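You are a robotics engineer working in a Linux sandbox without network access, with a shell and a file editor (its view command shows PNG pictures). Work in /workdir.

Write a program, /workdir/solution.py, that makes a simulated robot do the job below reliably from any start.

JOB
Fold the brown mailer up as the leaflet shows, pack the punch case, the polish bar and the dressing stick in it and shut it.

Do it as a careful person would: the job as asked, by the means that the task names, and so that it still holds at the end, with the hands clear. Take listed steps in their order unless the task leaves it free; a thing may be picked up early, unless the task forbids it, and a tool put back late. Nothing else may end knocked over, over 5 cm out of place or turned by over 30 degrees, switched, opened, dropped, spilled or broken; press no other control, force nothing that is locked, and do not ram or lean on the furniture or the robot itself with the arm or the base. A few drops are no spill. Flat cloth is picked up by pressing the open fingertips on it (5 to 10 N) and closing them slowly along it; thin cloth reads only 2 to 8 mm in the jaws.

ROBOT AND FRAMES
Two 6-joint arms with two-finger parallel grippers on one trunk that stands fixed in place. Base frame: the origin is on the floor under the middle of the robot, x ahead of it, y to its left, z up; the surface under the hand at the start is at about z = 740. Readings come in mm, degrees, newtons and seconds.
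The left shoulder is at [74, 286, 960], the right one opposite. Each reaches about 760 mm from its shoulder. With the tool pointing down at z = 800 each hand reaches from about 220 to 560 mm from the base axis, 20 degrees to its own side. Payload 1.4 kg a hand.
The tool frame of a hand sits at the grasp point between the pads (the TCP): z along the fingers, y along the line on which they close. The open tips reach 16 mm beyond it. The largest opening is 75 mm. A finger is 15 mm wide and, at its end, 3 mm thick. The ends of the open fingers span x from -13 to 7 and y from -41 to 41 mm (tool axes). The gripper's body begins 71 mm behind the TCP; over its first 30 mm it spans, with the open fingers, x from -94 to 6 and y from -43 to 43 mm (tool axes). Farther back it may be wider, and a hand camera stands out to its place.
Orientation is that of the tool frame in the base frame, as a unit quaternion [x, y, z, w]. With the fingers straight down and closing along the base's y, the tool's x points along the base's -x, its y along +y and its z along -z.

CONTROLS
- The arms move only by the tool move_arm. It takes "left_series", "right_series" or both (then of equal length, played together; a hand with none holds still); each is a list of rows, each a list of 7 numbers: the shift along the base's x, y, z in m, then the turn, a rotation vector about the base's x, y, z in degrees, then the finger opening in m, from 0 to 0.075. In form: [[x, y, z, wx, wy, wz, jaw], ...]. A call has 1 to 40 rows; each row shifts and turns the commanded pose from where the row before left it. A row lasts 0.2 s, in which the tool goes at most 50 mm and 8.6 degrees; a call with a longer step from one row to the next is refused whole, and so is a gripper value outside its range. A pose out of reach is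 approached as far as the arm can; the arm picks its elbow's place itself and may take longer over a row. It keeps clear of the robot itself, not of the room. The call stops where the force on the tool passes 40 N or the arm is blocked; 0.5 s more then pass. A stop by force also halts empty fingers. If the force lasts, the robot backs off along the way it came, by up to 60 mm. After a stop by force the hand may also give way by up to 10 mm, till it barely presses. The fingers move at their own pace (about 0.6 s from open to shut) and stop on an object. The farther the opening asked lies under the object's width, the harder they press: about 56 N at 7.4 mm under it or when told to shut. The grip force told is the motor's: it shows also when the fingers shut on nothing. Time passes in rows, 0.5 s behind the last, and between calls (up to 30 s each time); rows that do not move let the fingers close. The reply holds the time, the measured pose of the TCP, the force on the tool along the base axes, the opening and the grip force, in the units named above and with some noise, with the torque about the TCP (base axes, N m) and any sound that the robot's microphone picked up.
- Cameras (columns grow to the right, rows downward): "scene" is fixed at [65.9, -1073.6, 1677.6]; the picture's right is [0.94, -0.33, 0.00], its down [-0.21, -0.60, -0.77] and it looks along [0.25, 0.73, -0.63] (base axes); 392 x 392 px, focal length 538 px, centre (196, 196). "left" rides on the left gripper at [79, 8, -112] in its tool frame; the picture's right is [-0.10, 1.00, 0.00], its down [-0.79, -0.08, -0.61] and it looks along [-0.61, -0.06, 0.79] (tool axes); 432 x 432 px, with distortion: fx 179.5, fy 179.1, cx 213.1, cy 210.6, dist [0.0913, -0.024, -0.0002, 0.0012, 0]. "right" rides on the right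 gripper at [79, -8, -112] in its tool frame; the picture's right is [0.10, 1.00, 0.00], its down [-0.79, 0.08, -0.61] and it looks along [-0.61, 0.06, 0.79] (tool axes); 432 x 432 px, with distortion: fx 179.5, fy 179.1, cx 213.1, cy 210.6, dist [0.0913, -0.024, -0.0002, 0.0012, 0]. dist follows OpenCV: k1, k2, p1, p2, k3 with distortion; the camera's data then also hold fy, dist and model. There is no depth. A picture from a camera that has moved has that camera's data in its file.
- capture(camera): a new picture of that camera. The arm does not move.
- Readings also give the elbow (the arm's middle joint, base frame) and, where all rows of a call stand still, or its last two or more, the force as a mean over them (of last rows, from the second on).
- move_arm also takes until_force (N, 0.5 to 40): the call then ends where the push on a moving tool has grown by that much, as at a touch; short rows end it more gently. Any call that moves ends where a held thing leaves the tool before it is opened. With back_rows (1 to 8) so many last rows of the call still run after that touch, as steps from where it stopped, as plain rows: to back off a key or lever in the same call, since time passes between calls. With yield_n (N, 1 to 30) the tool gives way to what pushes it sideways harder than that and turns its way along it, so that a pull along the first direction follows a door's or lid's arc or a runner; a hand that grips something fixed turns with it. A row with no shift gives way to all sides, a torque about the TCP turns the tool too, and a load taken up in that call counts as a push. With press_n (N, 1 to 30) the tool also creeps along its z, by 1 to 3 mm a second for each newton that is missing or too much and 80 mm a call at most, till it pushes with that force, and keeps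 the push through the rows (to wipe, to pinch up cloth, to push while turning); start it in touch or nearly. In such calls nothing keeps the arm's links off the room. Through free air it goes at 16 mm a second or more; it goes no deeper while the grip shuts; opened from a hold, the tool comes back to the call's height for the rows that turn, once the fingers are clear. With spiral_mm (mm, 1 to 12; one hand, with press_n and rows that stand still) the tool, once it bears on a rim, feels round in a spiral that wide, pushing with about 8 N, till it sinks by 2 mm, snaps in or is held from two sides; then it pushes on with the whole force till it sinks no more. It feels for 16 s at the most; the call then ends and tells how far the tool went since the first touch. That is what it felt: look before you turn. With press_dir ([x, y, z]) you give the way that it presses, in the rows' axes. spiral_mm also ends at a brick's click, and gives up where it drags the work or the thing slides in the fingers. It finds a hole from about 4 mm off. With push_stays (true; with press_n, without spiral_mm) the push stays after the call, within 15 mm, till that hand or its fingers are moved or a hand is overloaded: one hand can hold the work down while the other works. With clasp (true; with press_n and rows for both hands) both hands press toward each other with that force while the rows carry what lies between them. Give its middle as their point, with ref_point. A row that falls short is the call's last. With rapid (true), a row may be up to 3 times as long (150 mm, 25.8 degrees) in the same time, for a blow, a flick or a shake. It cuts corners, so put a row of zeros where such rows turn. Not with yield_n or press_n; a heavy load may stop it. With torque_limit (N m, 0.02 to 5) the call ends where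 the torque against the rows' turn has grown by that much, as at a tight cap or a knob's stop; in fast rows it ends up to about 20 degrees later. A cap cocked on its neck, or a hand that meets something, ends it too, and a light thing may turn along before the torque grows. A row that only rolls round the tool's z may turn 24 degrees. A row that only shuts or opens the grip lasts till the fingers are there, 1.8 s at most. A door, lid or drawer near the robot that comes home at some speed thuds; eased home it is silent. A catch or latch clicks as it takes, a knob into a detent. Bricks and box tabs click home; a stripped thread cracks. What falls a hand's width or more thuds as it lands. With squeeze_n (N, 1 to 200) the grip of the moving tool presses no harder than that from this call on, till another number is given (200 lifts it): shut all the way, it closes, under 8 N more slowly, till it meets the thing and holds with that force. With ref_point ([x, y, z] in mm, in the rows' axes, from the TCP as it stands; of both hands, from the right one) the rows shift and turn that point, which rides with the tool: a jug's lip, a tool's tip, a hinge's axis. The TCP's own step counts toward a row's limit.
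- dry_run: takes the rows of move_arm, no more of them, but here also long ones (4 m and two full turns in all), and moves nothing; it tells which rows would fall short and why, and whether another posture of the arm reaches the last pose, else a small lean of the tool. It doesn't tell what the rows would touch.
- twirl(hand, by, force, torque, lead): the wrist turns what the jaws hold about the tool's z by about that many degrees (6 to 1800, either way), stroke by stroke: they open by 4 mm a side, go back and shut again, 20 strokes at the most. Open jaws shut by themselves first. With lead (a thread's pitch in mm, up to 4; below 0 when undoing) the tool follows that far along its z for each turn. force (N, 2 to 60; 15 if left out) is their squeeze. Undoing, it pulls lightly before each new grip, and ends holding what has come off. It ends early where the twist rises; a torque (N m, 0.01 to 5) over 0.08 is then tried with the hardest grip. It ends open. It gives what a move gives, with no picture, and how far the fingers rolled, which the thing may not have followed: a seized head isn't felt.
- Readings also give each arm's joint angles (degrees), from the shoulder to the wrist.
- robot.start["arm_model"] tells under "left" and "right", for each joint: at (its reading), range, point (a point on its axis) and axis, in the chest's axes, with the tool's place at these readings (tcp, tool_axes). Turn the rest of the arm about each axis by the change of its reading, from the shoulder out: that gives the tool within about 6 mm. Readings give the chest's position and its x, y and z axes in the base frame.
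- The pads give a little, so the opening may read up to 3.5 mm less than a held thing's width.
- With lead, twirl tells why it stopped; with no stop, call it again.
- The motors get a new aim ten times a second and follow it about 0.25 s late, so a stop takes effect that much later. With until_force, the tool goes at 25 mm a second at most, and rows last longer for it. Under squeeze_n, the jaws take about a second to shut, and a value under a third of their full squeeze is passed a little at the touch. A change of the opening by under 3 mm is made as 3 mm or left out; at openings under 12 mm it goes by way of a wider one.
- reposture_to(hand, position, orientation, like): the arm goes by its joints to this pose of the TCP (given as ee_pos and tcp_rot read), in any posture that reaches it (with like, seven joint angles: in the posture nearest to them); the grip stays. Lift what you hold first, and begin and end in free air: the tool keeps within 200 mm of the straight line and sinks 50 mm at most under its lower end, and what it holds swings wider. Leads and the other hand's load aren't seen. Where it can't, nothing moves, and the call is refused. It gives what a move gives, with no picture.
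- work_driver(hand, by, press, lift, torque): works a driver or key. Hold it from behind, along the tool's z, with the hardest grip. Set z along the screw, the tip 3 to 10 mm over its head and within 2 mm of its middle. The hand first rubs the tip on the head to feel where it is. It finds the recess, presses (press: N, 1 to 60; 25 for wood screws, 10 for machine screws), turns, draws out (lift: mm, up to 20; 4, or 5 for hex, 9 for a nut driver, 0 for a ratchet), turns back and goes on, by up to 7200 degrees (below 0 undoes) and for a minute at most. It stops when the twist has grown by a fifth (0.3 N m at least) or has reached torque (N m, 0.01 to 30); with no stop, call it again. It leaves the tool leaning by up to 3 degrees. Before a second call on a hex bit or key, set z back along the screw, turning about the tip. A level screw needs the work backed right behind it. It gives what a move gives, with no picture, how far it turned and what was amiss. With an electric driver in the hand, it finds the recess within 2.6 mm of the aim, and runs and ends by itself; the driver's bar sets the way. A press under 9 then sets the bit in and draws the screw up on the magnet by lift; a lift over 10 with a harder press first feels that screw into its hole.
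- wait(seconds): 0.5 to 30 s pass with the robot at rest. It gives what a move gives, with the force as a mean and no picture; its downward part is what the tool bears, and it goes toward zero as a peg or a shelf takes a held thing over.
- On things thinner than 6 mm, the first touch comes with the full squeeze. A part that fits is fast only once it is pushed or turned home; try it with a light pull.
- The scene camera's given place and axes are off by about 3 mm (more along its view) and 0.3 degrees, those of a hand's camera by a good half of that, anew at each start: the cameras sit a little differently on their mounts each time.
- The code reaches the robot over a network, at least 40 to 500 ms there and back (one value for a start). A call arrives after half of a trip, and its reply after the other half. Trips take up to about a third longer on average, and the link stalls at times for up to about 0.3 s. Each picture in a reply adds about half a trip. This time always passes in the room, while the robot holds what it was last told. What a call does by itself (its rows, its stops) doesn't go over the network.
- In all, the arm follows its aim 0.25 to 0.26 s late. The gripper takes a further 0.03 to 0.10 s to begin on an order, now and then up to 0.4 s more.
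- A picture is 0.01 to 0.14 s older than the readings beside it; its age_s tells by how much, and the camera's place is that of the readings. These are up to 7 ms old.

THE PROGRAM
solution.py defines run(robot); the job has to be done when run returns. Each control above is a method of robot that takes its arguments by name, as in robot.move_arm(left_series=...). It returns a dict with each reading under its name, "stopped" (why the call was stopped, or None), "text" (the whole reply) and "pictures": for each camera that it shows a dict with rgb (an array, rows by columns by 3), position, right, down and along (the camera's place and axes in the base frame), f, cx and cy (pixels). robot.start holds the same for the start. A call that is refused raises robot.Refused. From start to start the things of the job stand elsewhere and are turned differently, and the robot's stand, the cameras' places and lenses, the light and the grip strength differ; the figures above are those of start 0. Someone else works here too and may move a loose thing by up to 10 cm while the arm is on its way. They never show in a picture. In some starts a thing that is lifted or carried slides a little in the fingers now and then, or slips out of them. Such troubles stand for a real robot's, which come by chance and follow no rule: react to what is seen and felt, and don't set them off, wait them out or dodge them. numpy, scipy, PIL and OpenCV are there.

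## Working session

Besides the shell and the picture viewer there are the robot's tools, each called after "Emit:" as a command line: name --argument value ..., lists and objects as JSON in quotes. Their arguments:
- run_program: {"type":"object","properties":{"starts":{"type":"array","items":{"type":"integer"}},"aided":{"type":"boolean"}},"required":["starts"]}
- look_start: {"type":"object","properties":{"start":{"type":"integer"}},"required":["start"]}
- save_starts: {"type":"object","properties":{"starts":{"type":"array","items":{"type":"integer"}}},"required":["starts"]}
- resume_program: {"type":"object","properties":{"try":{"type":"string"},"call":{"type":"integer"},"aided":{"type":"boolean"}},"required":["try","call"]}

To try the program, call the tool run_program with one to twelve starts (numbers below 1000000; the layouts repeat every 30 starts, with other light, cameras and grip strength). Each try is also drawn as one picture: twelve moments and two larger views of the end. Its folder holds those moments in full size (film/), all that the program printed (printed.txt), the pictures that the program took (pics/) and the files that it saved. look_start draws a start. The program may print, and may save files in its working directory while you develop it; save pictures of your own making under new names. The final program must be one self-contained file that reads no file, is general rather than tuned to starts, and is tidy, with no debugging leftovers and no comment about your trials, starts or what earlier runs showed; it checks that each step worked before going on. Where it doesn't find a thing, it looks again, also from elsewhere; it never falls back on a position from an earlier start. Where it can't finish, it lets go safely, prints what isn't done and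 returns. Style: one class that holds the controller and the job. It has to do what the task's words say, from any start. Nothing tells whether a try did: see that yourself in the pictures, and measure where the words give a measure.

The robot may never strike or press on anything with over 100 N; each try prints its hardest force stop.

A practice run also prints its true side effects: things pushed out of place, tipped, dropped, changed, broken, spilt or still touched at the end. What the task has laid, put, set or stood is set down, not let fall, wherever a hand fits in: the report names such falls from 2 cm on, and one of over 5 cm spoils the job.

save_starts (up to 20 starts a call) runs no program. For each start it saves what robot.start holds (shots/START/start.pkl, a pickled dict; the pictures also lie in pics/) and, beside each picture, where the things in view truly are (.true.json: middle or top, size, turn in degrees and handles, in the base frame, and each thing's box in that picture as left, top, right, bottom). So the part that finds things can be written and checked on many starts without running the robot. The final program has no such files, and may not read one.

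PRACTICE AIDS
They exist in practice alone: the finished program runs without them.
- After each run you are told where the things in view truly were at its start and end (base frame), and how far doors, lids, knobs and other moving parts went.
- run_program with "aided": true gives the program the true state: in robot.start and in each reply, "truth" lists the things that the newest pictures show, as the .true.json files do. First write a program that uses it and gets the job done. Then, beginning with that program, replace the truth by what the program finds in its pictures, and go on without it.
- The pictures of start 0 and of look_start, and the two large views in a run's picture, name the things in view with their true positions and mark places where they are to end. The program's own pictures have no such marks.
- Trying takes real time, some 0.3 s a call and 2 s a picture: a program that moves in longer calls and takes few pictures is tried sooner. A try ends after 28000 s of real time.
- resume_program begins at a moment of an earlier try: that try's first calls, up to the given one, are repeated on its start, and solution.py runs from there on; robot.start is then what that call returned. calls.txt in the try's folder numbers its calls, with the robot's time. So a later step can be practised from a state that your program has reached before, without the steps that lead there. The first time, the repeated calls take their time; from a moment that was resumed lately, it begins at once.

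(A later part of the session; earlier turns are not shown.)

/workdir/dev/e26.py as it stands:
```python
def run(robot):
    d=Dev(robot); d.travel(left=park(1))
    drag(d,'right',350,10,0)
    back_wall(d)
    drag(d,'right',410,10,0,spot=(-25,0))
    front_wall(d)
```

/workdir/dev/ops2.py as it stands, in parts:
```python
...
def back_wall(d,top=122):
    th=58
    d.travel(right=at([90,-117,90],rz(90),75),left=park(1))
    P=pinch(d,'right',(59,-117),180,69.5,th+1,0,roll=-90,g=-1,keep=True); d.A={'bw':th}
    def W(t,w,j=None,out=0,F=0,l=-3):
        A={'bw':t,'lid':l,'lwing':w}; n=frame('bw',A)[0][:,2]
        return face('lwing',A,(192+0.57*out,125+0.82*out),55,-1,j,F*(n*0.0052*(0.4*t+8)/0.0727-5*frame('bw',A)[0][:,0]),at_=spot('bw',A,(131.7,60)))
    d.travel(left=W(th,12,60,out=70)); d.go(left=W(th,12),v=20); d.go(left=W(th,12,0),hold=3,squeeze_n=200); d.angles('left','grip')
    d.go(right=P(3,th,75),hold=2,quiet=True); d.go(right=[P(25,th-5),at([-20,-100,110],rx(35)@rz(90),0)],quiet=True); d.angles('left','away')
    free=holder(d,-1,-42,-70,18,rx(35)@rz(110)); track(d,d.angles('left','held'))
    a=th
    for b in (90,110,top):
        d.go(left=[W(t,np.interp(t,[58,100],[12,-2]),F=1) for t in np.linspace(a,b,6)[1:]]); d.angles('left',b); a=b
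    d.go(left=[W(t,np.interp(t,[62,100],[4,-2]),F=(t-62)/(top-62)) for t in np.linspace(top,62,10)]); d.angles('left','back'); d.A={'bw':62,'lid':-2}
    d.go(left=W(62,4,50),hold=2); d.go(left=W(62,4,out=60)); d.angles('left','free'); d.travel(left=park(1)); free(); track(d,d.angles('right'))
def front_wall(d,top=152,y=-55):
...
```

```bash
cd /workdir && python3 - <<'E'
s=open('/workdir/dev/ops2.py').read()
s=s.replace("(192+0.57*out,125+0.82*out),55,","(192+0.2*out,125+out),60,").replace("W(th,12,60,out=70)","W(th,18,60,out=45)").replace("W(th,12","W(th,18").replace("[58,100],[12,-2]","[58,100],[18,-2]").replace("[62,100],[4,-2]","[62,100],[10,-2]").replace("W(62,4,50)","W(62,10,50)").replace("W(62,4,out=60)","W(62,10,out=45)")
open('/workdir/dev/ops2.py','w').write(s)
E
./mk.sh dev/base2.py dev/geo.py dev/ops.py dev/ops2.py dev/e26.py; time python3 dev/mock.py; grep -n "" solution.py | sed -n 225,272p | cut -c1-90
```

```text
call 22 line [270, 249] left 5.4 [469.4 194.2 878.6] [ -1.7  54.2  61.4  82.6  32.4 -72.2]
line [272, 253, 190, 184] {'hands': 6}
line [272, 253, 192, 184] {'hands': 6}
call 35 line [272, 253, 192, 184] right 2.7 [327.4 -39.6 783.6] [ 39.3  66.5  55.   85.3  66.6 -56.8]
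line [272, 262] {'hands': -9}
line [272, 262] {'hands': -10}
line [272, 264] {'hands': -10}
line [272, 264] {'hands': -10}
line [272, 264] {'hands': -11}
line [272, 264] {'hands': -11}
line [272, 265] {'hands': -11}
line [272, 266] {'hands': -2}
line [272, 266, 234] {'hands': -8}
225:    r=go((None,None,0),hold=3); d.angles(h,'sq')
226:def park(s): return at([-40,s*290,190],rx(-s*10))
227:HAND={1:'left',-1:'right'}
228:def back_off(d,h,dist,j=None):
229:    p,R=d.want[h]; return (p-dist*R[:,2],R,j,np.zeros(6))
230:def holder(d,s,x,y,N=14,R=None):
231:    h=HAND[s]; R=rx(-s*35)@rz(-s*70) if R is None else R; f=(7,0,16); up=lambda z:at([
232:    d.travel(**{h:up(115)}); d.go(**{h:up(10)},v=20,quiet=True)
233:    d.go(**{h:[up(2),at([x,y,2],R,0,f,[([0,0,-N],f)])]},v=4,hold=1,quiet=True)
234:    return lambda:d.go(**{h:[up(2),up(115)]},quiet=True)
235:def back_wall(d,top=122):
236:    th=58
237:    d.travel(right=at([90,-117,90],rz(90),75),left=park(1))
238:    P=pinch(d,'right',(59,-117),180,69.5,th+1,0,roll=-90,g=-1,keep=True); d.A={'bw':th
239:    def W(t,w,j=None,out=0,F=0,l=-3):
240:        A={'bw':t,'lid':l,'lwing':w}; n=frame('bw',A)[0][:,2]
241:        return face('lwing',A,(192+0.2*out,125+out),60,-1,j,F*(n*0.0052*(0.4*t+8)/0.07
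242:    d.travel(left=W(th,18,60,out=45)); d.go(left=W(th,18),v=20); d.go(left=W(th,18,0),
243:    d.go(right=P(3,th,75),hold=2,quiet=True); d.go(right=[P(25,th-5),at([-20,-100,110]
244:    free=holder(d,-1,-42,-70,18,rx(35)@rz(110)); track(d,d.angles('left','held'))
245:    a=th
246:    for b in (90,110,top):
247:        d.go(left=[W(t,np.interp(t,[58,100],[18,-2]),F=1) for t in np.linspace(a,b,6)[
248:    d.go(left=[W(t,np.interp(t,[62,100],[10,-2]),F=(t-62)/(top-62)) for t in np.linspa
249:    d.go(left=W(62,10,50),hold=2); d.go(left=W(62,10,out=45)); d.angles('left','free')
250:def front_wall(d,top=152,y=-55):
251:    free=holder(d,1,10,75,14)
252:    d.travel(right=at([-95,y,110],rz(90),75))
253:    P=pinch(d,'right',(-59,y),0,72.5,35,0)
254:    d.go(right=[P(12,b) for b in (20,5)],quiet=True)
255:    def H(t,r,off=0,Fr=0,Ft=0,dep=9):
256:        u=ry(t)@[-1,0,0]; n=ry(t)@[0,0,1]; f=(-1,37.5,16-dep)
257:        return at(np.array([-59,y,1.5])+r*u+(off-1.5)*n,rz(90),75,f,[(Ft*n-Fr*u,f)])
258:    M=lambda t:0.0052*(0.4*t+8)
259:    d.go(right=H(11,80),v=10); d.settle('right'); d.go(right=H(11,72.5,Fr=4),v=4,hold=
260:    a=11
261:    for b in (30,60,85):
262:        d.go(right=[H(t,72.5,Fr=np.interp(t,[40,80],[4,0]),Ft=M(t)/0.0725,dep=np.inter
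263:    for b in (110,135,145,top):
264:        d.go(right=[H(t,59,Ft=np.interp(t,[85,135,152],[3.5,5.5,9]),dep=0) for t in np
265:    d.go(right=[H(t,59,Ft=np.interp(t,[83,152],[0,4]),dep=0) for t in np.linspace(top,
266:    d.go(right=H(75,130,dep=0),quiet=True); d.A.update(fw=83,lfe=-25,rfe=-25); free();
267:def run(robot):
268:    d=Dev(robot); d.travel(left=park(1))
269:    drag(d,'right',350,10,0)
270:    back_wall(d)
271:    drag(d,'right',410,10,0,spot=(-25,0))
272:    front_wall(d)
real	0m11.051s
user	0m11.178s
sys	0m0.064s
```

```bash
cd /workdir && ls dev && cat dev/base2.py
```

```text
base.py
base2.py
cal0.py
cal1.py
cal2.py
cal3.py
cal4.py
clear.py
e1.py
e10.py
e11.py
e12.py
e13.py
e14.py
e15.py
e16.py
e17.py
e18.py
e19.py
e2.py
e20.py
e21.py
e22.py
e23.py
e24.py
e25.py
e26.py
e3.py
e4.py
e5.py
e6.py
e7.py
e8.py
e9.py
f1.py
f2.py
geo.py
lag.py
mock.py
ops.py
ops2.py
tipfit.py
vis0.py
import numpy as np, json, cv2, pickle, builtins
from scipy.spatial.transform import Rotation as Rot
np.set_printoptions(precision=1,suppress=True,linewidth=200)
_LOG=None
def print(*a):
    global _LOG
    _LOG=_LOG or open('log.txt','w'); builtins.print(*a,file=_LOG,flush=True)
DOWN=np.diag([-1.,1.,-1.])
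SIDE={'left':1,'right':-1}
def rx(a): return Rot.from_euler('x',a,degrees=True).as_matrix()
def ry(a): return Rot.from_euler('y',a,degrees=True).as_matrix()
def rz(a): return Rot.from_euler('z',a,degrees=True).as_matrix()
def rv(v): return Rot.from_rotvec(v,degrees=True).as_matrix()
def vr(R): return Rot.from_matrix(R).as_rotvec(degrees=True)
LO=np.array([-148,-88,2,-88,2,-118.]); HI=np.array([173,118,175,88,178,118.])
def ik(h,p,R):
    s=SIDE[h]
    W=np.asarray(p,float)-44*R[:,0]-166.3*R[:,2]-[60,300*s,960]
    psi=np.degrees(np.arctan2(W[1],W[0]))
    phi,al,ga=Rot.from_matrix(rz(-psi)@R@DOWN).as_euler('YXZ',degrees=True)
    r=np.hypot(W[0],W[1])-20+74*np.sin(np.radians(phi)); z=W[2]+74*np.cos(np.radians(phi))
    d=np.hypot(r,z); L1,L2=264,252.24
    c=(d*d-L1*L1-L2*L2)/(2*L1*L2)
    if c>1: return None
    e=np.arccos(c)
    q2=np.degrees(np.arctan2(r,z)-np.arctan2(L2*np.sin(e),L1+L2*c))
    q3=np.degrees(e)+13.76
    return np.array([-s*psi,q2,q3,phi+180-q2-q3,90+s*al,s*ga])
def chain(h,q):
    s=SIDE[h]; A=rz(-s*q[0]); o=np.array([60,300*s,960.]); sh=o+A@[20,0,0]; y=A[:,1]
    el=sh+A@ry(q[1])@[0,0,264]; w1=el+A@ry(q[1]+q[2]-13.76)@[0,0,252.24]
    B=A@ry(q[1]+q[2]+q[3]-180); W=w1+B@[0,0,-74]; C=B@rx(s*(q[4]-90)); R=C@rz(s*q[5])@DOWN
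    return np.array([o,sh,el,w1,W,W]),np.array([[0,0,-s],y,y,y,s*B[:,0],s*C[:,2]]),W+44*R[:,0]+166.3*R[:,2],R
def fk(h,q): return chain(h,q)[2:]
def margin(h,p,R):
    q=ik(h,p,R)
    if q is None: return -99
    return min((q-LO).min(),(HI-q).min(),q[2]-20)
CAL27={'left':[0.12,0.45,-0.06,-1.42,-0.36,-1.41,-6.51,1.85,1.66,0.16,-0.35,-0.01],'right':[0.16,0.67,0.3,0.52,1.2,0.41,1.46,0.77,-1.01,-0.04,-0.65,0.01]}
BAND=np.array([.17,.42,.42,.3,.32,.32])
KP=np.array([80,80,80,10,10,10.])
class Dev:
    """poses are (TCP, R) in the mailer frame"""
    def __init__(s,robot,cal=CAL27,c=(372.1,45),yaw=0.7):
        s.r=robot; s.last=robot.start; s.cal={h:np.array(cal[h]) for h in SIDE}
        s.c=np.array([*c,740.]); s.M=rz(yaw); s.A={};s.free=False;s.qc={};s.want={};s.trim={};s.z={};s.w={}
        for h in SIDE: s.reset(h)
        s.jaw={h:s.last[h+'_gripper_width'] for h in SIDE}
    def reset(s,h): s.qc[h]=s.q(h); s.want[h]=s.pose(h); s.trim[h]=np.zeros(6); s.z[h]=np.zeros(6); s.w[h]=np.zeros(6)
    def q(s,h): return ik(h,s.last[h+'_ee_pos'],Rot.from_quat(s.last[h+'_tcp_rot']).as_matrix())
    def pose(s,h):
        e=s.cal[h]; p,R=fk(h,s.q(h)+e[:6]); o=np.array([60,300*SIDE[h],960.]); B=rv(e[9:12])
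        return s.M.T@(o+B@(p-o)+e[6:9]-s.c),s.M.T@B@R
    def joints(s,h,p,R):
        e=s.cal[h]; o=np.array([60,300*SIDE[h],960.]); B=rv(e[9:12])
        q=ik(h,o+B.T@(s.c+s.M@p-e[6:9]-o),B.T@s.M@R)
        if q is None: raise RuntimeError(f'out of reach {h} {p}')
        return q-e[:6]
    def steps(s,h,path,v,w,n=None):
        p0,R0=s.want[h]; out=[]; j=s.jaw[h]; w0=s.w[h]
        for wp in path:
            p,R=wp[:2]; p=p0 if p is None else np.array(p,float); R=R0 if R is None else R; j0=j
            if len(wp)>2 and wp[2] is not None: j=wp[2]
            d=p-p0; r=vr(R@R0.T)
            w1=wp[3] if len(wp)>3 else w0
            k=n or int(max(1,np.ceil(np.linalg.norm(d)/v+np.linalg.norm(r)/w*0),np.ceil(np.linalg.norm(r)/w+np.linalg.norm((w1-w0)[:3])/5)))
            out+=[(p0+d*t/k,rv(r*t/k)@R0,j,w0+(w1-w0)*t/k) for t in range(1,k+1)]
            p0,R0,w0=p,R,w1
        return out
    def rows(s,h,steps):
        out=[]; q0=s.joints(h,*s.want[h]); p0,R0=fk(h,s.qc[h])
        for p,R,j,w in steps:
            q=s.joints(h,p,R); s.z[h]=np.clip(s.z[h]+(q-q0)/0.1,-1,1); q0=q
            pts,ax,tcp,_=chain(h,q); tau=np.cross(ax,(tcp-pts)/1000)@s.M@w[:3]+ax@s.M@w[3:]
            s.qc[h]=q+BAND*s.z[h]+s.trim[h]+np.degrees(tau/KP); p1,R1=fk(h,s.qc[h])
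            out.append(np.array([*((p1-p0)/1000),*vr(R1@R0.T),min(j,75)/1000])); p0,R0=p1,R1
        s.want[h]=(p,R); s.jaw[h]=j; s.w[h]=w
        return out
    def go(s,left=None,right=None,v=35,w=7,n=None,hold=0,quiet=False,**kw):
        st={h:s.steps(h,pa if isinstance(pa,list) else [pa],v,w,n) for h,pa in (('left',left),('right',right)) if pa is not None}
        N=max(map(len,st.values()))+hold
        for h in st: st[h]+=[st[h][-1]]*(N-len(st[h]))
        rows={h:s.rows(h,st[h]) for h in st}; out={h:[] for h in st}
        if MOCK: s.r.plan(s,st)
        for i in range(N):
            k=int(max(max(np.linalg.norm(r[i][:3])/0.048,np.linalg.norm(r[i][3:6])/8.4) for r in rows.values()))+1
            for h in st: out[h]+=[[*(rows[h][i][:6]/k),rows[h][i][6]]]*k
        for i in range(0,len(out[h]),40):
            s.last=s.r.move_arm(**{h+'_series':out[h][i:i+40] for h in st},**kw)
            extra=[l for l in s.last['text'].split('\n') if not l.startswith(('stops so far','left_','right_','chest','time','left joints','right joints'))]
            if s.last['stopped'] or any('out of reach' in l for l in extra):
                for h in st: s.reset(h)
                break
        if not quiet:
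            for h in st: s.show(h)
        if extra or s.last['stopped']: print('   !!',[e[:170] for e in extra])
        return s.last
    def travel(s,**goal):
        paths={}
        for h,g in goal.items():
            paths[h]=[]; a=s.want[h]
            for b in g if isinstance(g,list) else [g]:
                q0,q1=(ik(h,s.c+s.M@x[0],s.M@x[1]) for x in (a,b)); a=b
                n=int(max(abs(q1-q0).max()/7,np.linalg.norm(fk(h,q0)[0]-fk(h,q1)[0])/35))+1
                for t in range(1,n+1):
                    p,R=fk(h,q0+(q1-q0)*t/n); paths[h].append((s.M.T@(p-s.c),s.M.T@R,b[2],np.zeros(6)))
        s.free=True; s.go(**paths,n=1,quiet=True); s.free=False
    def settle(s,*hs,tol=0.8,quiet=True):
        for it in range(4):
            bad=[h for h in hs if np.linalg.norm(s.pose(h)[0]-s.want[h][0])>tol]
            if not bad: break
            for h in bad:
                e=s.joints(h,*s.want[h])-s.q(h); z=np.where(abs(e)>0.06,np.sign(e),s.z[h])
                s.trim[h]+=np.where(z==s.z[h],e,0); s.z[h]=z
            s.go(**{h:(None,None) for h in bad},hold=1,quiet=quiet)
        if quiet:
            for h in hs: s.show(h,f'settled {it}')
    def show(s,h,tag=''):
        p,R=s.pose(h); c,C=s.want[h]
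        print(f"t{s.last['time']} {h[0]} tip{p+16*R[:,2]} err{p-c} {vr(R@C.T)} F{s.last[h+'_force']} jaw {s.last[h+'_gripper_width']} {tag}")
    def snap(s,cam): return s.r.capture(camera=cam)
    def angles(s,cam='scene',tag=''):
        r=s.r.capture(camera=cam) if cam else s.last
        T={t['name'].replace('brown mailer ',''):t for t in r.get('truth',[])}
        m=T.get('brown mailer')
        print('   >>',tag,(m['centre'],m['yaw'],m['tilt']) if m else None,{''.join(w[0] for w in n.split()):t['now'] for n,t in sorted(T.items()) if 'now' in t and abs(t['now'])>0.5})
        return T
def at(p,R=np.eye(3),jaw=None,f=(0,0,16),push=(),M=(0,0,0)):
    R=R@DOWN; w=np.r_[0,0,0,M].astype(float)
    for F,pt in push: w+=np.r_[F,np.cross(R@pt/1000,F)]
    return (np.array(p,float)-R@f,R,jaw,w)
def track(d,T):
    m=T.get('brown mailer')
    if m is None: return
    c=np.array(m['centre'][:2]+[740.]); M=rz(m['yaw']+90)
    for h in SIDE:
        p,R=d.want[h]; d.want[h]=(M.T@(d.M@p+d.c-c),M.T@d.M@R)
    d.c,d.M=c,M
```

```bash
cd /workdir && cat dev/geo.py dev/ops.py dev/ops2.py dev/e26.py
```

```text
def _mir(pts): return pts+[(x,-y) for x,y in pts[::-1]]
PANELS={'base':(None,None,None,_mir([(-59,98),(59,98)])),
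 'fw':('base',(-59,0),(0,1),_mir([(-121.5,0.01),(-124.4,7.1),(-131.5,10),(-131.5,95),(-59,95)])),
 'bw':('base',(59,0),(0,-1),_mir([(59,95),(131.7,95)])),
 'lid':('bw',(131.7,0),(0,-1),_mir([(131.7,87.3),(246.7,87.3)])),
 'tuck':('lid',(246.7,0),(0,-1),_mir([(246.7,85),(290,83),(305,78),(311,70),(313,60)]))}
_ear=[(130,95),(127.5,125),(113.5,150.3),(65,150.3),(61.5,146.5),(61.5,95)]
_wing=[(133.5,87.3),(135.5,100),(140,110),(147,120),(157,131),(170,143),(181,152),(216,152),(238,87.3)]
for _n,_s in (('l',1),('r',-1)):
    _f=lambda pts,k=1:[(k*x,_s*y) for x,y in pts]
    PANELS[_n+'fe']=('fw',(0,_s*95),(_s,0),_f(_ear,-1)); PANELS[_n+'be']=('bw',(0,_s*95),(_s,0),_f(_ear))
    PANELS[_n+'wing']=('lid',(0,_s*87.3),(_s,0),_f(_wing))
    PANELS[_n+'ow']=('base',(0,_s*98),(_s,0),_f([(-59.7,98),(-59.7,171.3),(59.7,171.3),(59.7,98)]))
    PANELS[_n+'wt']=(_n+'ow',(0,_s*171.3),(_s,0),_f([(-57,171.3),(-57,178.2),(57,178.2),(57,171.3)]))
    PANELS[_n+'iw']=(_n+'wt',(0,_s*178.2),(_s,0),_f([(-56,178.2),(-54.3,249.3),(-41,249.3),(-41,253),(-21,253),(-21,249.3),(21,249.3),(21,253),(41,253),(41,249.3),(54.3,249.3),(56,178.2)]))
def frame(n,A):
    """(R,t): flat blank coordinates -> mailer frame"""
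    par,pt,ax,_=PANELS[n]
    if par is None: return np.eye(3),np.zeros(3)
    R0,t0=frame(par,A); o=np.array([*pt,1.5]); R=rv(np.array([*ax,0.])*A.get(n,0))
    return R0@R,R0@(o-R@o)+t0
def spot(n,A,p): R,t=frame(n,A); return R@np.array([*p,1.5][:3],float)+t
def face(n,A,p,az,flip=1,j=None,F=(0,0,0),M=(0,0,0),at_=None,tilt=0):
    """face grip: tip at flat point p, hand lying toward azimuth az (flat), tilt lifts it off the panel's plane"""
    R,t=frame(n,A); Q=rz(az)@ry(-tilt); z=-Q[:,0]; y=flip*Q[:,2]; T=R@np.c_[np.cross(y,z),y,z]; tip=spot(n,A,p); tcp=tip-T@[-1,0,16]
    F=np.array(F,float); pt=tip if at_ is None else at_
    return (tcp,T,j,np.r_[F,np.array(M)+np.cross((pt-tcp)/1000,F)])
MOCK=False
def drag(d,h,x,y,yaw,spot=(0,0)):
    s=SIDE[h]
    if MOCK: return track(d,{'brown mailer':{'centre':[x,y,741],'yaw':yaw-90}})
    for it in range(3):
        Mn=d.M.T@rz(yaw); cn=d.M.T@(np.array([x,y,740.])-d.c)
        if np.linalg.norm(cn)<4 and abs(vr(Mn)[2])<1.5: break
        R=rz(-s*30); p=np.array([*spot,0.]); f=(0,0,16)
        d.go(**{h:at(p+[0,0,30],R,75,f)},quiet=True); d.go(**{h:at(p+[0,0,2],R,75,f)},v=10,quiet=True)
        e=cn/(np.linalg.norm(cn)+1); push=[(np.array([0,0,-8])+e*4.5,f)]
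        d.go(**{h:[at(p+[0,0,2],R,75,f,[([0,0,-8],f)]),at(p+[0,0,2],R,75,f,push),at(cn+Mn@p+[0,0,2],Mn@R,75,f,push,(0,0,0.2*np.tanh(vr(Mn)[2]/2)))]},v=10,w=3)
        d.go(**{h:[at(cn+Mn@p+[0,0,2],Mn@R,75,f),at(cn+Mn@p+[0,0,30],Mn@R,75,f)]},v=10,w=3,quiet=True)
        track(d,d.angles(h,'drag'))
def pinch(d,h,H,az,L,top,tilt=0,roll=90,g=4,look=(),flat=True,keep=False):
    """hinge point H; the panel points along rz(az)@(-x)"""
    A=rz(az); sy=-np.sign(roll); jaw=min(75,L-g+6.5); fx=7 if tilt*roll>0 else -9 if tilt*roll<0 else -1
    F=(fx,sy*jaw/2,16); B=rx(tilt)@rz(roll); H=np.array([*H,0.])+A@[-g,0,0]
    P=lambda z,a,j=None,far=0,near=0:at(H+[0,0,z],A@ry(a)@B,j,F,[([0,0,-far],(fx,sy*(jaw/2+1),16)),([0,0,-near],(fx,-sy*(jaw/2+1),16))])
    go=lambda p,**k:d.go(**{h:p},**k)
    go(P(50,-3,jaw),quiet=True); go(P(8,-3),v=15,quiet=True); d.settle(h)
    go([P(0,-3),P(0,-3,far=16,near=1)],v=4,hold=1,quiet=True)
    go((None,None,max(0,jaw-25)),hold=2,squeeze_n=9)
    go([P(0,b,far=16) for b in np.linspace(-3,0.5,12 if flat else 3)]+[P(0,b,far=16,near=-1) for b in (2,4,7)]); a0=7
    for a in (*look,top):
        go([P(0,b,far=14,near=-2) for b in np.linspace(a0,a,int((a-a0)/5)+2)[1:]]); d.angles(h,a); a0=a
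    if keep: return P
    go(P(3,top,75),hold=2,quiet=True,squeeze_n=200); track(d,d.angles(h,'free'))
    return P
def hold(d,h,x,y,N=14,lean=35):
    s=SIDE[h]; R=rx(-s*lean)@rz(-s*60); f=(7,0,16)
    d.go(**{h:at([x,y,110],R,0,f)},quiet=True); d.go(**{h:at([x,y,10],R,0,f)},v=20,quiet=True)
    d.go(**{h:[at([x,y,2],R,0,f),at([x,y,2],R,0,f,[([0,0,-N],f)])]},v=4,hold=1,quiet=True)
    return lambda:d.go(**{h:[at([x,y,2],R,0,f),at([x,y,110],R,0,f)]},quiet=True)
def wingpose(s,th,psi,w,beta,l=62,r=42,j=None,F=0,off=0):
    """grip on the lid wing: back wall th, lid direction psi, wing angle w"""
    Hl=np.array([59,0,1.5])+ry(-th)@[72.7,0,0]; A=ry(-psi); Wg=A@rx(s*w)
    p=Hl+A@[l,s*87.3,0]+Wg@[0,s*r,off]
    R=Wg@rz(-s*beta)@rx(-s*90)
    n=ry(-th)@[0,0,1]; Mb=0.0052*(0.4*th+8); Ml=0.0048*(0.4*abs(th-psi)+8)*np.clip((th-psi)/13,-1,1); Fv=F*n*(Mb+Ml)/0.0727
    return at(p,R,j,(-1,0,16),[(Fv,(-1,0,16))],M=np.cross((Hl-p)/1000,Fv)+F*np.array([0,Ml,0]))
def side_wall(d,h,crease=True,fin=200,seq2=([(30,25,44),(55,28,46),(75,30,48)],[(90,35,51),(95,48,54)],[(95,60,56),(95,72,58)],[(92,84,58),(90,90,58)]),lb=10):
    s=SIDE[h]
    if crease:
        d.go(**{h:at([0,s*215,120],np.eye(3),75)},quiet=True)
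        P=pinch(d,h,(0,s*178.2),-s*90,71.1,35,5*s,roll=90*s)
        d.go(**{h:[P(15,25),P(50,0)]},quiet=True)
    un=lambda a:np.array([0,s*np.cos(np.radians(a)),np.sin(np.radians(a))])
    def pt(a,b,c,r=50): return np.array([0,s*98,1.5])+73.3*un(a)+6.9*un(a+b)+r*un(a+b+c)-1.5*un(a+b+c+90)
    def B(p,t,j,F=(0,0,0)): f=(0,-s*j/2,16); return at(p,ry(-lb)@rx(-s*t),j,f,[(np.array(F),f)])
    M=0.1; go=lambda p,**k:d.go(**{h:p},**k)
    go([B([0,s*270,60],50,0),B([0,s*262,8],50,0)],quiet=True); go(B([0,s*238,5],50,0),v=8,quiet=True)
    seq=[(3,2,18),(15,5,20),(30,7,22),(45,8,22),(65,8,22),(80,8,22)]
    go([B(pt(*q,r=r)-4*un(sum(q)+90),50,0,un(sum(q)+90)*M/0.12) for q,r in zip(seq,np.linspace(55,44,6))],v=12,quiet=True); d.angles(h,'up')
    def pin(b,c,r,a=88,zA=35):
        p=pt(a,b,c,r); dw=abs(p[1]-s*101); dz=np.clip(p[2]-zA,0,np.sqrt(max(75**2-dw**2,0)))
        return B(p,np.degrees(np.arctan2(dz,dw)),np.hypot(dz,dw),un(a+b+c+90)*M/0.05*[1,0,1]+un(a+b+c)*2*[1,0,1])
    go(B(pt(80,8,22,44)-2*un(200),50,75,un(200)*1.2),hold=2,quiet=True)
    for part in seq2:
        r=go([pin(*q) for q in part],n=3,squeeze_n=fin); d.angles(h,part[-1])
    r=go((None,None,0),hold=3); d.angles(h,'sq')
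def park(s): return at([-40,s*290,190],rx(-s*10))
HAND={1:'left',-1:'right'}
def back_off(d,h,dist,j=None):
    p,R=d.want[h]; return (p-dist*R[:,2],R,j,np.zeros(6))
def holder(d,s,x,y,N=14,R=None):
    h=HAND[s]; R=rx(-s*35)@rz(-s*70) if R is None else R; f=(7,0,16); up=lambda z:at([x,y,z],R,0,f)
    d.travel(**{h:up(115)}); d.go(**{h:up(10)},v=20,quiet=True)
    d.go(**{h:[up(2),at([x,y,2],R,0,f,[([0,0,-N],f)])]},v=4,hold=1,quiet=True)
    return lambda:d.go(**{h:[up(2),up(115)]},quiet=True)
def back_wall(d,top=122):
    th=58
    d.travel(right=at([90,-117,90],rz(90),75),left=park(1))
    P=pinch(d,'right',(59,-117),180,69.5,th+1,0,roll=-90,g=-1,keep=True); d.A={'bw':th}
    def W(t,w,j=None,out=0,F=0,l=-3):
        A={'bw':t,'lid':l,'lwing':w}; n=frame('bw',A)[0][:,2]
        return face('lwing',A,(192+0.2*out,125+out),60,-1,j,F*(n*0.0052*(0.4*t+8)/0.0727-5*frame('bw',A)[0][:,0]),at_=spot('bw',A,(131.7,60)))
    d.travel(left=W(th,18,60,out=45)); d.go(left=W(th,18),v=20); d.go(left=W(th,18,0),hold=3,squeeze_n=200); d.angles('left','grip')
    d.go(right=P(3,th,75),hold=2,quiet=True); d.go(right=[P(25,th-5),at([-20,-100,110],rx(35)@rz(90),0)],quiet=True); d.angles('left','away')
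    free=holder(d,-1,-42,-70,18,rx(35)@rz(110)); track(d,d.angles('left','held'))
    a=th
    for b in (90,110,top):
        d.go(left=[W(t,np.interp(t,[58,100],[18,-2]),F=1) for t in np.linspace(a,b,6)[1:]]); d.angles('left',b); a=b
    d.go(left=[W(t,np.interp(t,[62,100],[10,-2]),F=(t-62)/(top-62)) for t in np.linspace(top,62,10)]); d.angles('left','back'); d.A={'bw':62,'lid':-2}
    d.go(left=W(62,10,50),hold=2); d.go(left=W(62,10,out=45)); d.angles('left','free'); d.travel(left=park(1)); free(); track(d,d.angles('right'))
def front_wall(d,top=152,y=-55):
    free=holder(d,1,10,75,14)
    d.travel(right=at([-95,y,110],rz(90),75))
    P=pinch(d,'right',(-59,y),0,72.5,35,0)
    d.go(right=[P(12,b) for b in (20,5)],quiet=True)
    def H(t,r,off=0,Fr=0,Ft=0,dep=9):
        u=ry(t)@[-1,0,0]; n=ry(t)@[0,0,1]; f=(-1,37.5,16-dep)
        return at(np.array([-59,y,1.5])+r*u+(off-1.5)*n,rz(90),75,f,[(Ft*n-Fr*u,f)])
    M=lambda t:0.0052*(0.4*t+8)
    d.go(right=H(11,80),v=10); d.settle('right'); d.go(right=H(11,72.5,Fr=4),v=4,hold=1); d.angles('right','hook')
    a=11
    for b in (30,60,85):
        d.go(right=[H(t,72.5,Fr=np.interp(t,[40,80],[4,0]),Ft=M(t)/0.0725,dep=np.interp(t,[60,85],[9,14])) for t in np.linspace(a,b,6)[1:]]); d.angles('right',b); a=b
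    for b in (110,135,145,top):
        d.go(right=[H(t,59,Ft=np.interp(t,[85,135,152],[3.5,5.5,9]),dep=0) for t in np.linspace(a,b,5)[1:]]); d.angles('right',b); a=b
    d.go(right=[H(t,59,Ft=np.interp(t,[83,152],[0,4]),dep=0) for t in np.linspace(top,75,10)]); d.angles('right','back')
    d.go(right=H(75,130,dep=0),quiet=True); d.A.update(fw=83,lfe=-25,rfe=-25); free(); track(d,d.angles('right'))
def run(robot):
    d=Dev(robot); d.travel(left=park(1))
    drag(d,'right',350,10,0)
    back_wall(d)
    drag(d,'right',410,10,0,spot=(-25,0))
    front_wall(d)
```

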